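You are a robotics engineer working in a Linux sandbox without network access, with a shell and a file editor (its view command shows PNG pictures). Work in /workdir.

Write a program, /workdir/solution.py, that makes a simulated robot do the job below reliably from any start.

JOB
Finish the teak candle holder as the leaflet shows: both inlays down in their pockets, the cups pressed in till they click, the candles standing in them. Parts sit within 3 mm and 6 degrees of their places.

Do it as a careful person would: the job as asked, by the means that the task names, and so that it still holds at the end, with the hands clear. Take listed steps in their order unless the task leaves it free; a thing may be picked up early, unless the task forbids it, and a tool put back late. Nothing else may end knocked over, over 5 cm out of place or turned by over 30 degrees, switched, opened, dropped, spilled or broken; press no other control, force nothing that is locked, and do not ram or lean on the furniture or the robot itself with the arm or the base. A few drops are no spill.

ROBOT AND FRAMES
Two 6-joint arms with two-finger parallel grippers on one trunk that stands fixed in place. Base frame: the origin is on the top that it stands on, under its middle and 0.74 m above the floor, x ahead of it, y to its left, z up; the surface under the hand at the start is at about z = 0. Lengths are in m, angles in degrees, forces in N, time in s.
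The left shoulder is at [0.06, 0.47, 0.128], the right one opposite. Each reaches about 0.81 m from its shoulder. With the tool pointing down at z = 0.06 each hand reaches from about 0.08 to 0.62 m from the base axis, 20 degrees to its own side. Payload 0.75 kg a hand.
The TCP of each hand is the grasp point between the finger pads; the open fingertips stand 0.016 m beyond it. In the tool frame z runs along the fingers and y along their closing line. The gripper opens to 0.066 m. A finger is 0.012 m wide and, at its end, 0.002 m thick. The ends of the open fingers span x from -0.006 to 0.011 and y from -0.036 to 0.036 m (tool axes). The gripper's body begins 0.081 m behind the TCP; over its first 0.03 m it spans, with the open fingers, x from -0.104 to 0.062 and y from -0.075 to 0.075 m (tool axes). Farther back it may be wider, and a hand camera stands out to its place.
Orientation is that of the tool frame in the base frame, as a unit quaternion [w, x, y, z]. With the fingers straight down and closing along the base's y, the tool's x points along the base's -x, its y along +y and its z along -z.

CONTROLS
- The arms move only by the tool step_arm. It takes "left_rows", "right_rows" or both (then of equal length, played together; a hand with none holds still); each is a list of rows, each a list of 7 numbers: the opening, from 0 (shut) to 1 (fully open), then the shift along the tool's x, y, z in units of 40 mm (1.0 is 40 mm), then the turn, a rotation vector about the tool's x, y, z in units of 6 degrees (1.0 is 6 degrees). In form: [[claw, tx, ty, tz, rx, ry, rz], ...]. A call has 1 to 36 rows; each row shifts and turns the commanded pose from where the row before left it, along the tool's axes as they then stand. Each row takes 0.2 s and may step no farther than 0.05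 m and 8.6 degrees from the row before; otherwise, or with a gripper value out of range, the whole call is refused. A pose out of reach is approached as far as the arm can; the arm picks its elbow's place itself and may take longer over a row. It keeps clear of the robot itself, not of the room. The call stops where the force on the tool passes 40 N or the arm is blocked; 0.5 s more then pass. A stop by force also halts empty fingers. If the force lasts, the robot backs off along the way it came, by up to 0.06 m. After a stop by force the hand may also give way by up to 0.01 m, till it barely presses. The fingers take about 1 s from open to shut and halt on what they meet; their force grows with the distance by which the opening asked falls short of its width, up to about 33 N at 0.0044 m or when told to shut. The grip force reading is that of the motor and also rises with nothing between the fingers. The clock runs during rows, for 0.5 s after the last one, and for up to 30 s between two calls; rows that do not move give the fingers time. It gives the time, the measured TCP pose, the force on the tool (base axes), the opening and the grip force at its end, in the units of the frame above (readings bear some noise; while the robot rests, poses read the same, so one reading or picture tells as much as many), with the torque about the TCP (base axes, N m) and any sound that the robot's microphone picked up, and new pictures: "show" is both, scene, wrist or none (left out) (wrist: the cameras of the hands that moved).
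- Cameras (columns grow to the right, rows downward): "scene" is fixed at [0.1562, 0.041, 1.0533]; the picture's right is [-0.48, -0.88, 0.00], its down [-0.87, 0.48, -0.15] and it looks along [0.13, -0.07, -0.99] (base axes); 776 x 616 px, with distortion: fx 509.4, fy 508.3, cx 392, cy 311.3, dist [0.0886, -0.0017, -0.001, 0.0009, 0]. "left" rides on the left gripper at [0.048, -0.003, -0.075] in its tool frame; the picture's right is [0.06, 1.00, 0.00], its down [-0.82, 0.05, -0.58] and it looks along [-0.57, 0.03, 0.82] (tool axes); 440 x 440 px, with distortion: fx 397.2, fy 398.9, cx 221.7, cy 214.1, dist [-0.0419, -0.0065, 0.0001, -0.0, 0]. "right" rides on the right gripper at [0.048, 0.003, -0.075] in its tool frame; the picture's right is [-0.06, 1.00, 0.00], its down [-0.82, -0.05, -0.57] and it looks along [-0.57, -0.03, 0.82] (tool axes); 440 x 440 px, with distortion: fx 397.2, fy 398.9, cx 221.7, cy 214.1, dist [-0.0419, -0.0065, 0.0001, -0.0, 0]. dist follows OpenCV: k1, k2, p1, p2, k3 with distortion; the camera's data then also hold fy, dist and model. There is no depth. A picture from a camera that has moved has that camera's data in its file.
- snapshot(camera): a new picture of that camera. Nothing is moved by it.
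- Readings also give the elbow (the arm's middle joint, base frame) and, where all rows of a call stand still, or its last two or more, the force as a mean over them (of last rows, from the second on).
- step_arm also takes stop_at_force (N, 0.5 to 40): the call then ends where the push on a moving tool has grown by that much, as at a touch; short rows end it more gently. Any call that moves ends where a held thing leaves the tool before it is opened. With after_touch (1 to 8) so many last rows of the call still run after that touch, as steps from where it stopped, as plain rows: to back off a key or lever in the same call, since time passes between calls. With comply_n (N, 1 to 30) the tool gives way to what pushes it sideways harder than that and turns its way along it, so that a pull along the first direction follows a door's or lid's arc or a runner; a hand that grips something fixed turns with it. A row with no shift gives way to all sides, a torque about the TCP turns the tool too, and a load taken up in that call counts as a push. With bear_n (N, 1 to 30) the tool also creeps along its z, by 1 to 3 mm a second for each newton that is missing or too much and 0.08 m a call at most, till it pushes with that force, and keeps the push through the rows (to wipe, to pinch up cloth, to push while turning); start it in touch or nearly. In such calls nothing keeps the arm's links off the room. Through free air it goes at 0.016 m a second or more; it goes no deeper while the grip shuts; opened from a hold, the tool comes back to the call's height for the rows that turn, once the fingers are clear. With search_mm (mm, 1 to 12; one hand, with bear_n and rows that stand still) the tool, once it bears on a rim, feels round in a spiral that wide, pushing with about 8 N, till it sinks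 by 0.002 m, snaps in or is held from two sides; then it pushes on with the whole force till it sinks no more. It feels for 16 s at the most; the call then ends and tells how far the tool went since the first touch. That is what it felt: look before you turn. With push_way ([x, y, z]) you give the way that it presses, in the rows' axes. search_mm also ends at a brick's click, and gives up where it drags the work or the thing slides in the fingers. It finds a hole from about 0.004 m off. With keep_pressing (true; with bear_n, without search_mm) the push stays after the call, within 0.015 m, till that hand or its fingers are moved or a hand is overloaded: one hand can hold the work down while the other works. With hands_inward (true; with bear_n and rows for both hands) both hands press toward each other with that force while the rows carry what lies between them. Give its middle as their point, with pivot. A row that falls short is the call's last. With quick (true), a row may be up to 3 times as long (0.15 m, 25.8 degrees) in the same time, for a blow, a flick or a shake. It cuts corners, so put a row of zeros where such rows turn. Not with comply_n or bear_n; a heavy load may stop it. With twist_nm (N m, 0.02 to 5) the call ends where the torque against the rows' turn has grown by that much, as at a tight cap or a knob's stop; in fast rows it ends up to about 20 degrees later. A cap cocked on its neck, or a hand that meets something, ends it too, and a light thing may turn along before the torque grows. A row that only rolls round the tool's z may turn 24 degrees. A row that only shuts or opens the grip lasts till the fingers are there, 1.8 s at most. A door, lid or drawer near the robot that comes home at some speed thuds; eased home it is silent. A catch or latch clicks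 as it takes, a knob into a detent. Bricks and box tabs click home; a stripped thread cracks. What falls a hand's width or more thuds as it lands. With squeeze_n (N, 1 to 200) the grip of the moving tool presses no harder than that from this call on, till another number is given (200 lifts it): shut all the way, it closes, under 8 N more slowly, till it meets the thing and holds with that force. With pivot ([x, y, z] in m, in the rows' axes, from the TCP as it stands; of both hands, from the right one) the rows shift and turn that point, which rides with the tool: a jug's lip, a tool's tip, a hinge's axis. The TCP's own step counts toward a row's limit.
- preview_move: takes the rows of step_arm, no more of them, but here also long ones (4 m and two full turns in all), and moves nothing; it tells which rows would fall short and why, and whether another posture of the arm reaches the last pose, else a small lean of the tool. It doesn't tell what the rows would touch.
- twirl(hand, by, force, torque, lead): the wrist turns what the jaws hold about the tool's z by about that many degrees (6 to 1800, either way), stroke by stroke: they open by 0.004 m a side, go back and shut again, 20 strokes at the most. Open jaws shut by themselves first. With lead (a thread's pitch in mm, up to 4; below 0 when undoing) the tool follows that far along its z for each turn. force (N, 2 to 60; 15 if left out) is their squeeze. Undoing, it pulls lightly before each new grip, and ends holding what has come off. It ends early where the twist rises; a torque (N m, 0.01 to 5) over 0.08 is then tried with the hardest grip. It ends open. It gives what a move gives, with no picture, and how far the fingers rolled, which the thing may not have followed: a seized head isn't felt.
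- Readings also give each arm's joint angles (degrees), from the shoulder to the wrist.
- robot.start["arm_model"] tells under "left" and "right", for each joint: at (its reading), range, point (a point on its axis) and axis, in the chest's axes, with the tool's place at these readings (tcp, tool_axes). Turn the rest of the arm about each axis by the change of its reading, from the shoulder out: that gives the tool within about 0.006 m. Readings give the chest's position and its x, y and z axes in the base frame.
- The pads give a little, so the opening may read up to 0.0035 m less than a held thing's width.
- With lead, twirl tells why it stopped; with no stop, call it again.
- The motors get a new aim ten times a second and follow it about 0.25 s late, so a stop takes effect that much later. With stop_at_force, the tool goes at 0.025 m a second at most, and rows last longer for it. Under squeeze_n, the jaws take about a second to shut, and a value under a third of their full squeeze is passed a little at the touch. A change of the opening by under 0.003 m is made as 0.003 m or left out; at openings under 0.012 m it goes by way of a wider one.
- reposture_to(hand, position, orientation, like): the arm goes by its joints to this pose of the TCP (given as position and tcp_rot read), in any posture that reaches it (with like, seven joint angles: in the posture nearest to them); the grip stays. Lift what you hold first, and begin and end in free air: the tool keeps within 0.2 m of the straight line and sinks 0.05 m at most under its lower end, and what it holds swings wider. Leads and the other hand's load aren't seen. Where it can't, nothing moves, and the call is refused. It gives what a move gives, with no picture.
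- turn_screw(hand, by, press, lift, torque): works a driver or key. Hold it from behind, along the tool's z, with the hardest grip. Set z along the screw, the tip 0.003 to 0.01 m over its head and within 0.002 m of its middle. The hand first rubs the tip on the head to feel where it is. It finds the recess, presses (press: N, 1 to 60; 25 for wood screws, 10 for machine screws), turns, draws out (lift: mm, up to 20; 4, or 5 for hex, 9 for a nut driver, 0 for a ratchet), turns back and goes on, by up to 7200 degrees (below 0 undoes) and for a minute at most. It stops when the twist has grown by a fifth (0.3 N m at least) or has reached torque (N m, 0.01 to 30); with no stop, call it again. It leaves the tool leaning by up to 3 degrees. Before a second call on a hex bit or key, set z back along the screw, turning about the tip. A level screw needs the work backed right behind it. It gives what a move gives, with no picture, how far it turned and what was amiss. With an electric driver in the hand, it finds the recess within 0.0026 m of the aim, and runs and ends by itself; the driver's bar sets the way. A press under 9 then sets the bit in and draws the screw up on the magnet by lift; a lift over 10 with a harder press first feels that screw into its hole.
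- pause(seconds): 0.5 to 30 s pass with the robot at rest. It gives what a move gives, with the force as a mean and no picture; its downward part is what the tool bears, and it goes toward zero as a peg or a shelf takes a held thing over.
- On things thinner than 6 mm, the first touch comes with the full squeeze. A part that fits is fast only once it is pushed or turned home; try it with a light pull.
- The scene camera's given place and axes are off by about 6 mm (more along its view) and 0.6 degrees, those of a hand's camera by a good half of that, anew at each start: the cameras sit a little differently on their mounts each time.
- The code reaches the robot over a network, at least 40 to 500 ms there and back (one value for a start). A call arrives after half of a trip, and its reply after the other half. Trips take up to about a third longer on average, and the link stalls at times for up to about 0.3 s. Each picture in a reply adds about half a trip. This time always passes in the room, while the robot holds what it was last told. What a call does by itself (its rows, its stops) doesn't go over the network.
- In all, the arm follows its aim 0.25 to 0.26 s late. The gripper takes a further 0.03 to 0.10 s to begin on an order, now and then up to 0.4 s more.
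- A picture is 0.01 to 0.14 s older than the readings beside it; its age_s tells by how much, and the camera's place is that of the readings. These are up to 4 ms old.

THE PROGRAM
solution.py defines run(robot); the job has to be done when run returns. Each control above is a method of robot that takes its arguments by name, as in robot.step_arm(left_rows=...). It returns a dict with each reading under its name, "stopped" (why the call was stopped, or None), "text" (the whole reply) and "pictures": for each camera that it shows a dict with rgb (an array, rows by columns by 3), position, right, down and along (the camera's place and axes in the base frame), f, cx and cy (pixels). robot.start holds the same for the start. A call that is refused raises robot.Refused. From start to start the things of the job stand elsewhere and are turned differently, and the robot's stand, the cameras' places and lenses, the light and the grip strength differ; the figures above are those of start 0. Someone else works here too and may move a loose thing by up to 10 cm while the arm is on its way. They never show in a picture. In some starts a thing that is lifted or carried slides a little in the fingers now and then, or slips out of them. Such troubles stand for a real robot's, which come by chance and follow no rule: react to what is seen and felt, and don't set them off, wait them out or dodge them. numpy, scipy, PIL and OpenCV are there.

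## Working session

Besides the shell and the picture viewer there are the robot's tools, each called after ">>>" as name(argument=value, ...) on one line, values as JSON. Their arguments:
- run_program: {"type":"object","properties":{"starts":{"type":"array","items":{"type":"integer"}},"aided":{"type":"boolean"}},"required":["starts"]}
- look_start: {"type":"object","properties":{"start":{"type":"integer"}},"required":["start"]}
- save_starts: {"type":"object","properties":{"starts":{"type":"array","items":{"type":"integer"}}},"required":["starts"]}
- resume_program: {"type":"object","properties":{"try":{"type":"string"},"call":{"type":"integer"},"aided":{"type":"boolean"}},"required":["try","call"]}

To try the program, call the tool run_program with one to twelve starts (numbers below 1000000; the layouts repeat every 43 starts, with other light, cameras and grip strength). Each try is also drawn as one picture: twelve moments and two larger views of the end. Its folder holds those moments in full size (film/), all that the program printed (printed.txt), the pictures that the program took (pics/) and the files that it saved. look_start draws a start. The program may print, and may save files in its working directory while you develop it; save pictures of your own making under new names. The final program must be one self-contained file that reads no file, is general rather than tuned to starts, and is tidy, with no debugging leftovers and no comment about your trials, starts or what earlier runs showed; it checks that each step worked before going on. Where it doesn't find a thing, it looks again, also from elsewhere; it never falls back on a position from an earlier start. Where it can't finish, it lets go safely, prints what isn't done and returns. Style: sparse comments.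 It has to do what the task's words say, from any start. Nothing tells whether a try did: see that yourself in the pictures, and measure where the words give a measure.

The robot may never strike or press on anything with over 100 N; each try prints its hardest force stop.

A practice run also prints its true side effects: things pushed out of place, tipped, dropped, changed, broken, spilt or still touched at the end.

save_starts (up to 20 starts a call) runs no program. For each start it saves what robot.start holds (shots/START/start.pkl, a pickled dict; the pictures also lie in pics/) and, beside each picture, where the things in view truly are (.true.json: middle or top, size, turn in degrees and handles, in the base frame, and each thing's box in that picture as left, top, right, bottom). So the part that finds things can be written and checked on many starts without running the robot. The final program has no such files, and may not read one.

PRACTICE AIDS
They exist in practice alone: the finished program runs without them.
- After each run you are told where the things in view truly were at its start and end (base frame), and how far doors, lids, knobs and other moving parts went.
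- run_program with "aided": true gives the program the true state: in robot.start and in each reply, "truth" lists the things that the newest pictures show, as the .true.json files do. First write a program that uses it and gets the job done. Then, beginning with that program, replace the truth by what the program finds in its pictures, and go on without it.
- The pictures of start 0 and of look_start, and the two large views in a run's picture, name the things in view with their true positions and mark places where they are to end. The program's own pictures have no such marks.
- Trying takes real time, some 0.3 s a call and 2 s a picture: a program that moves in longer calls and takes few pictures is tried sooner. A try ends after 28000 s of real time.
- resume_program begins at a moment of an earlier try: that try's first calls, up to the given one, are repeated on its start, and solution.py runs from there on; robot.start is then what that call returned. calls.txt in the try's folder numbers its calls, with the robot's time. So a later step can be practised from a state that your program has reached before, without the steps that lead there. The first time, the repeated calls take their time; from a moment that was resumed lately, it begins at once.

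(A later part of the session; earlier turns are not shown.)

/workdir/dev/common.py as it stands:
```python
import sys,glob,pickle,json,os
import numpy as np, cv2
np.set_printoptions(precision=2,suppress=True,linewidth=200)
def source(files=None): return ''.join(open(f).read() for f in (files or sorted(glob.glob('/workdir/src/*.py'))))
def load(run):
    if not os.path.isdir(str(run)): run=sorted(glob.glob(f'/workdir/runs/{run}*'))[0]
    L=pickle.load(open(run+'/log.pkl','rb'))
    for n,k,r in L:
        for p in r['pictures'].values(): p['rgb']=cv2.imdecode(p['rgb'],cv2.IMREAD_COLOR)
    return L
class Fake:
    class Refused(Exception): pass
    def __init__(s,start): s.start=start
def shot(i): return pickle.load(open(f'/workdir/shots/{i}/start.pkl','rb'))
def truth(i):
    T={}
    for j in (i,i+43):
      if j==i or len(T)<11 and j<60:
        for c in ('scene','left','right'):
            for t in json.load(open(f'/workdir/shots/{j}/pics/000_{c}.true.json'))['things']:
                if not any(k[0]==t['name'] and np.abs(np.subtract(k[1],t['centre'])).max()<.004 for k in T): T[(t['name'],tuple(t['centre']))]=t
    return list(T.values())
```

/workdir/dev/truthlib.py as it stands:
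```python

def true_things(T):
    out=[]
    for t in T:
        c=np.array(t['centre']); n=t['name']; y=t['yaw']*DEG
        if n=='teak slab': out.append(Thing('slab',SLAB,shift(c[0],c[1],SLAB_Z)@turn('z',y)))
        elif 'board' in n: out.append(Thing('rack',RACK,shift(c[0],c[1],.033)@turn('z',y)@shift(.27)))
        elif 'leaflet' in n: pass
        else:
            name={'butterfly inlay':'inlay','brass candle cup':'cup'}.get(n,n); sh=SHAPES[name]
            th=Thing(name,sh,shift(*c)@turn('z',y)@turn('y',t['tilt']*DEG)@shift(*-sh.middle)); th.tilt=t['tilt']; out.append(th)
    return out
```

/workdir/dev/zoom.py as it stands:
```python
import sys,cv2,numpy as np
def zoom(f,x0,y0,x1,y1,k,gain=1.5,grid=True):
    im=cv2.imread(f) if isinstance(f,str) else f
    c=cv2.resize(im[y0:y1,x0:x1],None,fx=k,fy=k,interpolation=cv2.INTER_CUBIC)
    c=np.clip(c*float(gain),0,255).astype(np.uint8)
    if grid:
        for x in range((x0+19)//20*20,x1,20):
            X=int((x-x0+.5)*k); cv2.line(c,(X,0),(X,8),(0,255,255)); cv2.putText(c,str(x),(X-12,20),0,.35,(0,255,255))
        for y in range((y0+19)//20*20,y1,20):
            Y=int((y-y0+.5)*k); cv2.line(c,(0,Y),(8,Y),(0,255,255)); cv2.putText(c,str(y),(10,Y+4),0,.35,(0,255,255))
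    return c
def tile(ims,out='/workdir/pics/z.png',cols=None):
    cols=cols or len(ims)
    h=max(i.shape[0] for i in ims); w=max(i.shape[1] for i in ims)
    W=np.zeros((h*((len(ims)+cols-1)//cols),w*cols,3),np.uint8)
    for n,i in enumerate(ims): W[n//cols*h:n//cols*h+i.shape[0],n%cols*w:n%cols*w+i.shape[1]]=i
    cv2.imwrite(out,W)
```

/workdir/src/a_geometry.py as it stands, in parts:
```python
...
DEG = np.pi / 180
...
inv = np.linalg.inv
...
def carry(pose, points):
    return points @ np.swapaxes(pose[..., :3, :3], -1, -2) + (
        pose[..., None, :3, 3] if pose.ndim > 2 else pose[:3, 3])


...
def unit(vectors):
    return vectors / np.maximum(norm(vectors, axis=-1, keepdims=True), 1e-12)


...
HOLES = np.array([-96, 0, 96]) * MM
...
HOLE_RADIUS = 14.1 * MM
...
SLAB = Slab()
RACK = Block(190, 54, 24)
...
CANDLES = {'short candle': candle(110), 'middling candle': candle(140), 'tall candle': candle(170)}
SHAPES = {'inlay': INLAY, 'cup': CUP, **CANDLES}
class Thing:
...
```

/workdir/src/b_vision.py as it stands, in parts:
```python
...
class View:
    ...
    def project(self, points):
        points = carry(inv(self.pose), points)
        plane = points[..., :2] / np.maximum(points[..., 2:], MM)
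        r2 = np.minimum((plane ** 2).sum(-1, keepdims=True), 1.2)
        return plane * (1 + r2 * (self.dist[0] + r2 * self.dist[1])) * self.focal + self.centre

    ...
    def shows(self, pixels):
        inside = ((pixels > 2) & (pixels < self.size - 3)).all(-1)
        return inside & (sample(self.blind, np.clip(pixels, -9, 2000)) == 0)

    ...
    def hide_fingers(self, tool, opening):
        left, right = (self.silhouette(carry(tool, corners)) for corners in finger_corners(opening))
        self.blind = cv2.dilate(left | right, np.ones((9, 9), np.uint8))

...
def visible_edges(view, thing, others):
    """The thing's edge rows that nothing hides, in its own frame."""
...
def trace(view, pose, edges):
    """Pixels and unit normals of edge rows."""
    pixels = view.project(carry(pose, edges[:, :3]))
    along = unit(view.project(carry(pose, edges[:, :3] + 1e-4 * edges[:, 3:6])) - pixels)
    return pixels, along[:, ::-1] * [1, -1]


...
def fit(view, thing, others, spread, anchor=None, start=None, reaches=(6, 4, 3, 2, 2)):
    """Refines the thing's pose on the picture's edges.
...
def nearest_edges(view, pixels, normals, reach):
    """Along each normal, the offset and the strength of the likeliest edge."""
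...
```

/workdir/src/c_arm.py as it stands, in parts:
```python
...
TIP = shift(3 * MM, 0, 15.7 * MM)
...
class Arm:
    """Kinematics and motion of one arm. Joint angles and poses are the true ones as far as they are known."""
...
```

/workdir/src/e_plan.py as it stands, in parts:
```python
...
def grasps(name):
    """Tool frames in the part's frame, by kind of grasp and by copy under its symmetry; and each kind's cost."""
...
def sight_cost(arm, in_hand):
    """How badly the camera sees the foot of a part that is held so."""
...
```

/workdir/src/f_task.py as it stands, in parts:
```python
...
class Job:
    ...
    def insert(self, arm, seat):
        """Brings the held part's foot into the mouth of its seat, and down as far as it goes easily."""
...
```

View /workdir/pics/z.png

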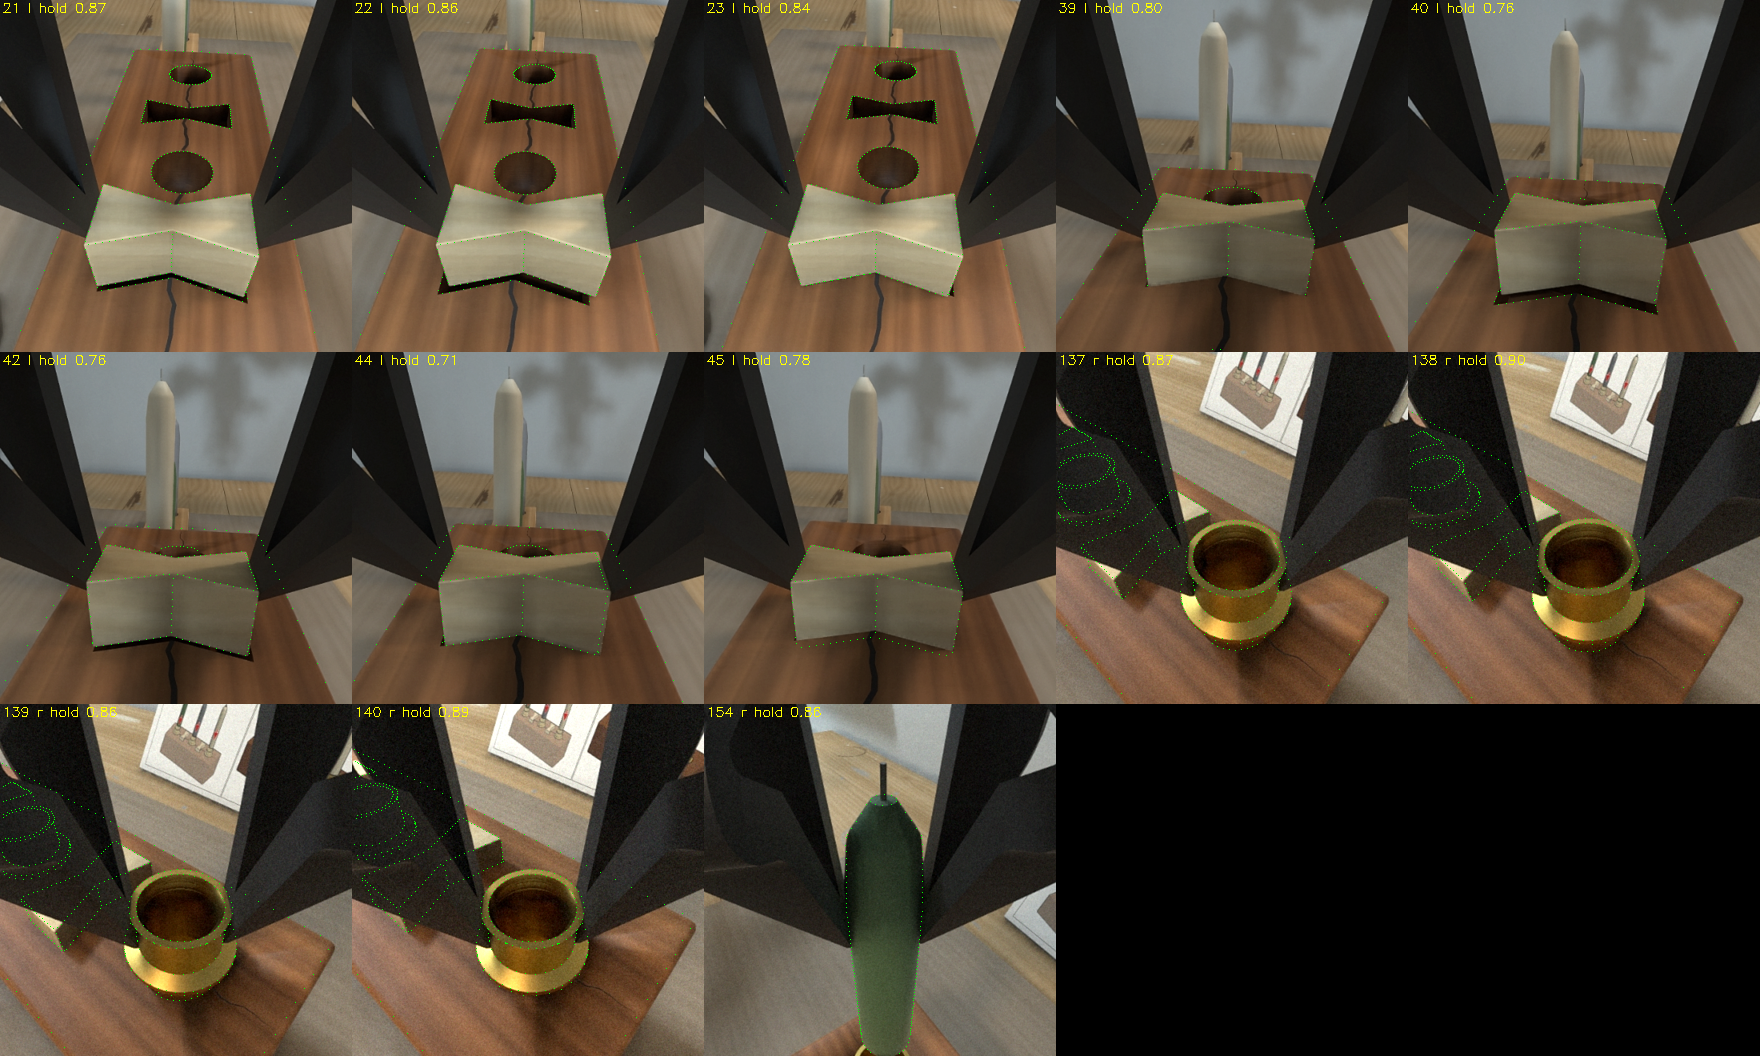

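```bash
cd /workdir && sed -i 's/^HOLES = .*/HOLES = np.array([-95, 0, 95]) * MM/; s/^POCKETS = .*/POCKETS = np.array([-47.5, 47.5]) * MM/; s/^HOLE_RADIUS = .*/HOLE_RADIUS = 14.0 * MM/; s/^POCKET = .*/POCKET = butterfly(12.45, 5.4, 24.4) * MM/; s/^CUP_FLOOR = .*/CUP_FLOOR = 6 * MM/' src/a_geometry.py && cat > dev/t_dims.py <<'E'
import sys; sys.path.insert(0,'/workdir/dev')
from common import *
exec(source()); exec(open('/workdir/dev/viz.py').read())
R={}
for run in ['011_start0','011_start5','011_start14','011_start30']:
    L=pickle.load(open(f'runs/{run}/log.pkl','rb')); N=pickle.load(open(f'runs/{run}/note.pkl','rb'))
    for call,tag,side,pose,mount,opening,things in N:
        T=[Thing(n,{'slab':SLAB,'rack':RACK,**SHAPES}[n],q) for n,q in things]
        S=[t for t in T if t.name=='slab']
        if not S or not (tag=='look' or tag.startswith('hold')): continue
        p=dict(L[call][2]['pictures'][side]); p['rgb']=cv2.imdecode(p['rgb'],cv2.IMREAD_COLOR)
        if tag=='look' and opening<.06: continue
        v=View(p,pose@mount); v.hide_fingers(pose,opening); s=S[0]; O=[t for t in T if t is not s]
        f=fit(v,s,O,[.01]*3+[2*DEG]*3,reaches=(6,4,3,2,2,2))
        if f.count<170 or f.score<.7: continue
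        s.pose=f.pose; e=visible_edges(v,s,O); e=e[v.shows(v.project(carry(s.pose,e[:,:3])))]
        px,nm=trace(v,s.pose,e); off,st=nearest_edges(v,px,nm,4)
        out=np.c_[e[:,4],-e[:,3],0*e[:,0]]
        k=((v.project(carry(s.pose,e[:,:3]+1e-4*out))-px)*nm).sum(1)/.1
        eye=carry(inv(s.pose),v.eye); near=((eye-e[:,:3])*out).sum(1)>0
        for row,o,w,kk,n in zip(e,off,st,k,near):
            if w<.5 or abs(kk)<1.2: continue
            x,y=row[:2]
            if row[6]<1: g='outer '+('long' if abs(row[3])>.5 else 'end')
            elif min(abs(np.hypot(x-HOLES,y)-HOLE_RADIUS))<1e-6: g='hole'
            elif abs(row[3])>.99: g='pocket end'
            else: g='pocket side '+('waist' if abs(y)<.012 else 'tip')
            R.setdefault((g,bool(n)),[]).append(o/kk)
for g in sorted(R): print(g,len(R[g]),np.percentile(R[g],[25,50,75]))
E
python3 dev/t_dims.py
```

```text
('hole', False) 1037 [-0.18 -0.07 -0.02]
('hole', True) 946 [-0.12 -0.06  0.  ]
('outer end', False) 19 [-0.26  0.07  0.2 ]
('outer end', True) 83 [-0.28  0.37  0.79]
('outer long', False) 1113 [-0.69 -0.53 -0.33]
('outer long', True) 183 [-0.3   0.44  1.09]
('pocket end', False) 520 [-0.07 -0.01  0.07]
('pocket end', True) 60 [0.03 0.08 0.17]
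('pocket side tip', False) 174 [-0.18 -0.1  -0.05]
('pocket side tip', True) 600 [-0.11 -0.04  0.02]
('pocket side waist', False) 172 [-0.18 -0.11 -0.06]
('pocket side waist', True) 485 [-0.15 -0.07 -0.  ]
```

```bash
cd /workdir && cat > /tmp/a.py <<'E'
import sys; sys.path.insert(0,'dev')
from common import *
exec(source())
L=pickle.load(open('runs/011_start0/log.pkl','rb'))
print({k:v for k,v in L[95][2].items() if k not in('pictures','truth','text') and not k.startswith(('left','right','chest'))})
arm=Arm(Fake(shot(0)),'right')
for n in CANDLES:
    fr,c=grasps(n); ih=inv(fr[:,0]); t=-np.degrees(np.arctan2(ih[:,0,2],-ih[:,2,2])); h=(fr[:,0]@TIP)[:,2,3]*1e3
    foot=ih[:,:3,3]; row=arm.template.project(foot)[:,1]; sl=np.degrees(np.arccos((unit(arm.mount[:3,3]-foot)*ih[:,:3,2]).sum(-1)))
    m=h>h.max()-1
    print(n,h.max()); print(np.c_[t,row,sl,sight_cost(arm,ih),c][m].T.round(0))
E
python3 /tmp/a.py; cat dev/t_plan.py
```

```text
{'stopped': None, 't': 288.3, 'heard': 'snap'}
short candle 66.0
[[ -75.  -67.  -60.  -52.  -45.  -38.  -30.  -22.  -15.   -7.    0.    7.   15.   23.   30.   38.   45.   53.   60.]
 [ 287.  267.  247.  226.  206.  185.  165.  144.  122.  101.   78.   56.   33.    9.  -15.  -39.  -64.  -89. -114.]
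 [  29.   25.   20.   16.   11.    7.    2.    3.    7.   12.   16.   21.   26.   30.   35.   40.   45.   50.   55.]
 [   0.    0.    0.    0.    0.    2.    5.    4.    2.    0.    0.    0.    2.    4.    7.   11.   14.   17.   20.]
 [   2.    2.    2.    2.    2.    2.    2.    1.    1.    0.    0.    0.    1.    1.    2.    2.    2.    2.    2.]]
middling candle 96.00000000000003
[[ -75.  -67.  -60.  -52.  -45.  -38.  -30.  -22.  -15.   -7.    0.    7.   15.   23.   30.   38.   45.   53.   60.]
 [ 321.  295.  269.  243.  217.  192.  166.  141.  114.   87.   59.   29.   -1.  -34.  -68. -105. -144. -186. -238.]
 [  25.   21.   17.   13.    9.    6.    2.    3.    6.   10.   14.   18.   22.   25.   29.   33.   37.   41.   45.]
 [   0.    0.    0.    0.    1.    3.    5.    5.    3.    1.    0.    2.    6.   10.   14.   19.   24.   29.   35.]
 [   2.    2.    2.    2.    2.    2.    2.    1.    1.    0.    0.    0.    1.    1.    2.    2.    2.    2.    2.]]
tall candle 126.0
[[ -75.  -67.  -60.  -52.  -45.  -38.  -30.  -22.  -15.   -7.    0.    7.   15.   23.   30.   38.   45.   53.   60.]
 [ 347.  315.  285.  255.  226.  197.  168.  138.  108.   77.   44.    9.  -28.  -68. -111. -159. -214. -287. -378.]
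 [  21.   18.   15.   11.    8.    5.    2.    2.    5.    9.   12.   15.   19.   22.   25.   28.   31.   34.   38.]
 [   0.    0.    0.    0.    2.    3.    5.    5.    3.    1.    0.    4.    9.   14.   20.   25.   32.   41.   53.]
 [   2.    2.    2.    2.    2.    2.    2.    1.    1.    0.    0.    0.    1.    1.    2.    2.    2.    2.    2.]]
import sys; sys.path.insert(0,'dev')
from common import *
exec(source()); exec(open('dev/truthlib.py').read())
import time
from multiprocessing import Pool
cv2.setNumThreads(1)
def job(i):
    sc=Scene(Fake(shot(i))); T=true_things(truth(i)); out='%2d '%i; t0=time.time()
    sl=[t for t in T if t.name=='slab']
    if not sl: return out+'no truth'
    p=sl[0].pose; sc.set_slab(p if p[1,0]<0 else p@turn('z',np.pi)); sc.rack=([t for t in T if t.name=='rack']+[None])[0]; sc.loose=[t for t in T if t.name in SHAPES]
    for t in sc.loose: t.pose=canonical(t)
    jobs=[('inlay',[shift(x,0,-POCKET_DEPTH) for x in POCKETS]),('cup',[shift(x,0,-SPIGOT) for x in HOLES])]
    c=[(n,[shift(x,0,CUP_FLOOR-SPIGOT)]) for n,x in zip(CANDLES,HOLES)]; c.sort(key=lambda e:-norm((sc.slab.pose@e[1][0])[:3,3]-sc.arms[1].shoulder))
    for name,seats in jobs+c:
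        out+='| '
        for _ in range(8):
            th=[t for t in sc.loose if t.name==name]
            if not seats: break
            if not th: out+='?'; break
            try: m=plan_move(sc,th,sc.slab.pose@np.array(seats))
            except Trouble as e: out+='XXX'; break
            tilt=np.degrees(np.arctan2((inv(m.grasp))[0,2],-inv(m.grasp)[2,2]))*-1
            out+='%s%+d%s%.1f '%(m.arm.side[0].upper(),round(tilt),':' if m.final is not None else '>',m.cost)
            m.thing.pose=m.goal
            if m.final is not None: sc.loose.remove(m.thing); sc.fitted.append(m.thing); seats.pop(m.final)
    return out+' %.0fs'%(time.time()-t0)
if __name__=='__main__':
    with Pool(2) as p: print('\n'.join(p.map(job,[int(a) for a in sys.argv[1:]] or range(43),1)))
```

```bash
cd /workdir && ls dev src runs && wc -l src/*.py && cat src/a_geometry.py
```

```text
dev:
an2.py
an3.py
build.py
col007.pkl
common.py
e1.py
e2.py
e3.py
e4.py
e5.py
err007.pkl
explib.py
gt007.pkl
kin0.py
meas1.py
meas2.py
meas3.py
meas4.py
meas5.py
mock0.py
notes.py
plot.py
sheet.py
shim.py
slabviews.pkl
sol_011.py
spy.py
t_cmd.py
t_col.py
t_crack.py
t_det.py
t_dims.py
t_e4.py
t_e5.py
t_fing.py
t_parts.py
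t_plan.py
t_prof.py
t_slab.py
t_stic.py
t_tint.py
truthlib.py
v0.py
views0.pkl
viz.py
zoom.py

runs:
002_start1
005_start0
006_start0
007_start12
007_start20
007_start28
007_start3
007_start31
007_start42
008_start0
008_start31
009_start0
009_start14
009_start30
010_start0
010_start14
010_start30
010_start5
011_start0
011_start14
011_start30
011_start5
012_start0
012_start5

src:
a_geometry.py
b_vision.py
c_arm.py
d_scene.py
e_plan.py
f_task.py
  248 src/a_geometry.py
  394 src/b_vision.py
  267 src/c_arm.py
  316 src/d_scene.py
  124 src/e_plan.py
  249 src/f_task.py
 1598 total
"""Assembles the teak candle holder: two inlays, three cups, three candles.

The arms' readings are too rough for the fits, so every pick and insertion is steered by fitting edge
models of the parts and of the slab to the hand cameras' pictures. Lengths are in m, angles in radians.
"""
import itertools
from collections import namedtuple
from functools import cached_property

import cv2
import numpy as np
from scipy.spatial.transform import Rotation

MM = 1e-3
DEG = np.pi / 180
UP = np.array([0.0, 0.0, 1.0])
BOARD_Z = 9 * MM
SLAB_Z = 99 * MM
inv = np.linalg.inv
norm = np.linalg.norm


class Trouble(Exception):
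    """A step did not work; the caller looks again and tries anew."""


# ---------------------------------------------------------------- frames

def turn(axis, angle):
    """Turns about x, y or z as 4 x 4 frames, for one angle or an array of them."""
    angle = np.asarray(angle, float)
    i, j = {'x': (1, 2), 'y': (2, 0), 'z': (0, 1)}[axis]
    frames = np.tile(np.eye(4), angle.shape + (1, 1))
    frames[..., i, i] = frames[..., j, j] = np.cos(angle)
    frames[..., j, i] = np.sin(angle)
    frames[..., i, j] = -np.sin(angle)
    return frames


def shift(x=0.0, y=0.0, z=0.0):
    offset = np.stack(np.broadcast_arrays(x, y, z), -1)
    frames = np.tile(np.eye(4), offset.shape[:-1] + (1, 1))
    frames[..., :3, 3] = offset
    return frames


def frame(rotation, position):
    result = shift(*position)
    result[:3, :3] = rotation
    return result


def to_frame(step):
    return frame(Rotation.from_rotvec(step[3:]).as_matrix(), step[:3])


def to_step(pose):
    return np.r_[pose[:3, 3], Rotation.from_matrix(pose[:3, :3]).as_rotvec()]


def carry(pose, points):
    return points @ np.swapaxes(pose[..., :3, :3], -1, -2) + (
        pose[..., None, :3, 3] if pose.ndim > 2 else pose[:3, 3])


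def about(point, motion):
    return shift(*point) @ motion @ shift(*-np.asarray(point))


def unit(vectors):
    return vectors / np.maximum(norm(vectors, axis=-1, keepdims=True), 1e-12)


def heading(pose):
    return np.arctan2(pose[1, 0], pose[0, 0])


def lean(pose):
    return np.arccos(np.clip(pose[..., 2, 2], -1, 1))


def grid(*axes):
    return [a.ravel() for a in np.meshgrid(*axes, indexing='ij')]


def facing(azimuth, tilt):
    """Tool axes with the camera looking along azimuth and the fingers leaning that way by tilt."""
    return turn('z', azimuth) @ turn('y', np.pi - np.asarray(tilt))


# ---------------------------------------------------------------- shapes

def segment(a, b, count):
    a, b = np.asarray(a, float), np.asarray(b, float)
    points = a + (b - a) * ((np.arange(count) + 0.7) / (count + 0.4))[:, None]
    return np.hstack([points, np.tile(unit(b - a), (count, 1))])


def outline(corners, z, spacing):
    corners = np.c_[corners, np.full(len(corners), z)]
    return np.vstack([segment(a, b, int(norm(b - a) / spacing) + 1)
                      for a, b in zip(corners, np.roll(corners, -1, 0))])


def ring(radius, z, count, x=0.0):
    a = np.arange(count) * 2 * np.pi / count
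    return np.c_[x + radius * np.cos(a), radius * np.sin(a), np.full(count, z), -np.sin(a), np.cos(a), 0 * a]


def butterfly(end, waist, length):
    return np.array([(-end, -length), (end, -length), (waist, 0), (end, length), (-end, length), (-waist, 0)])


def segment_distance(points, a, b):
    along = b - a
    share = np.clip(((points - a) * along).sum(-1) / (along * along).sum(-1), 0, 1)
    return norm(points - a - share[..., None] * along, axis=-1)


def box_distance(points, half):
    d = np.abs(points) - half
    return norm(np.maximum(d, 0), axis=-1) + np.minimum(d.max(-1), 0)


class Round:
    """A turned part standing on its origin. Edges are rows of point and tangent."""

    def __init__(self, profile, rings, bore=None):
        self.radii, self.levels = np.array(profile, float).T * MM
        self.rings = np.vstack([ring(r * MM, z * MM, count) for r, z, count in rings])
        self.bore = None if bore is None else np.array(bore, float).T * MM
        self.height = self.levels[-1]
        self.middle = np.array([0, 0, self.height / 2])
        self.span = np.hypot(self.radii.max(), self.height / 2)
        self.hull = np.vstack([ring(r, z, 16)[:, :3] for r, z in zip(self.radii, self.levels)])
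        z = np.linspace(9 * MM, self.height - 9 * MM, int(self.height / 0.011))
        self.balls = np.c_[0 * z, 0 * z, z, np.interp(z, self.levels, self.radii)]

    def distance(self, points):
        r, z = np.hypot(points[..., 0], points[..., 1]), points[..., 2]
        side, end = r - np.interp(z, self.levels, self.radii), np.abs(z - self.height / 2) - self.height / 2
        d = np.hypot(np.maximum(side, 0), np.maximum(end, 0)) + np.minimum(np.maximum(side, end), 0)
        if self.bore is not None:
            d = np.maximum(d, np.minimum(np.interp(z, self.bore[1], self.bore[0]) - r, z - self.bore[1, 0]))
        return d

    def edges(self, eye):
        """The sharp rings, and the outline as seen from the eye."""
        found = [self.rings]
        toward, away = np.arctan2(eye[1], eye[0]), max(np.hypot(eye[0], eye[1]), 1e-6)
        before = None
        for r0, r1, z0, z1 in zip(self.radii, self.radii[1:], self.levels, self.levels[1:]):
            cosine = (r0 + (r1 - r0) * (eye[2] - z0) / (z1 - z0)) / away
            if abs(cosine) < 0.95 and z1 - z0 > MM:
                for a in toward + np.array([1, -1]) * np.arccos(cosine):
                    c, s = np.cos(a), np.sin(a)
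                    count = max(3, int((z1 - z0) / 0.002))
                    found.append(segment((r0 * c, r0 * s, z0), (r1 * c, r1 * s, z1), count))
            if before is not None and cosine < before and np.abs(self.rings[:, 2] - z0).min() > MM:
                arc = ring(r0, z0, 40)
                side = np.cos(np.arctan2(arc[:, 1], arc[:, 0]) - toward)
                found.append(arc[(side > cosine) & (side < before)])
            before = cosine
        return np.vstack(found)


class Inlay:
    height = 24 * MM
    corners = butterfly(12, 5, 24) * MM
    middle = np.array([0, 0, height / 2])
    span = 30 * MM
    hull = np.vstack([np.c_[corners, np.zeros(6)], np.c_[corners, np.full(6, height)]])
    balls = np.array([(0, y, 12, 13) for y in (-13, 0, 13)]) * MM

    def __init__(self):
        self.lines = np.vstack([outline(self.corners, 0, 2.5 * MM), outline(self.corners, self.height, 2 * MM)]
                               + [segment((x, y, 0), (x, y, self.height), 9) for x, y in self.corners])

    def distance(self, points):
        x, y = np.abs(points[..., 0]), np.abs(points[..., 1])
        d = np.stack([0.96 * (x - np.interp(y, [0, 24 * MM], [5 * MM, 12 * MM])), y - 24 * MM,
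                      np.abs(points[..., 2] - self.height / 2) - self.height / 2], -1)
        return norm(np.maximum(d, 0), axis=-1) + np.minimum(d.max(-1), 0)

    def edges(self, eye):
        return self.lines


class Block:
    """A box that hangs below its origin."""

    def __init__(self, *size):
        self.half = np.array(size) * MM / 2
        self.middle = np.array([0, 0, -self.half[2]])
        self.span = norm(self.half)
        self.hull = self.middle + self.half * np.array(list(itertools.product((-1, 1), repeat=3)))

    def distance(self, points):
        return box_distance(points - self.middle, self.half)


class Slab(Block):
    """Its edge rows carry a weight: the rounded outer edges count for less."""

    def __init__(self):
        super().__init__(270, 90, 90)
        sharp = np.vstack([ring(HOLE_RADIUS, 0, 44, x) for x in HOLES]
                          + [outline(POCKET + [x, 0], 0, 2.5 * MM) for x in POCKETS])
        outer = outline(np.array([(-1, -1), (1, -1), (1, 1), (-1, 1)]) * (self.half[:2] - 0.5 * MM), 0, 7 * MM)
        self.lines = np.vstack([np.c_[sharp, np.ones(len(sharp))], np.c_[outer, np.full(len(outer), 0.08)]])

    def edges(self, eye):
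        return self.lines


def candle(length):
    return Round([(11, 0), (11, length - 32), (9.3, length - 10), (3, length)], [(11, 0, 36), (3, length, 10)])


HOLES = np.array([-95, 0, 95]) * MM
POCKETS = np.array([-47.5, 47.5]) * MM
HOLE_RADIUS = 14.0 * MM
POCKET = butterfly(12.45, 5.4, 24.4) * MM
POCKET_DEPTH = 12 * MM
SPIGOT = 18 * MM
CUP_FLOOR = 6 * MM
SLAB = Slab()
RACK = Block(190, 54, 24)
INLAY = Inlay()
CUP = Round([(12, 0), (13.4, 3), (13.4, 17.99), (18, 18), (18, 20.2), (13.5, 22.1), (13.5, 35), (14.6, 37)],
            [(12, 0, 30), (18, 18, 30), (18, 20.2, 44), (13.5, 22.1, 30), (14.6, 37, 44), (12.55, 37, 44)],
            bore=[(11.4, 7), (11.4, 31.5), (12.55, 37)])
CANDLES = {'short candle': candle(110), 'middling candle': candle(140), 'tall candle': candle(170)}
SHAPES = {'inlay': INLAY, 'cup': CUP, **CANDLES}


class Thing:
    def __init__(self, name, shape, pose):
        self.name, self.shape, self.pose = name, shape, pose
        self.rank = 0.0
        self.seat = None

    @property
    def centre(self):
        return carry(self.pose, self.shape.middle)

    def distance(self, points):
        return self.shape.distance(carry(inv(self.pose), points))
```

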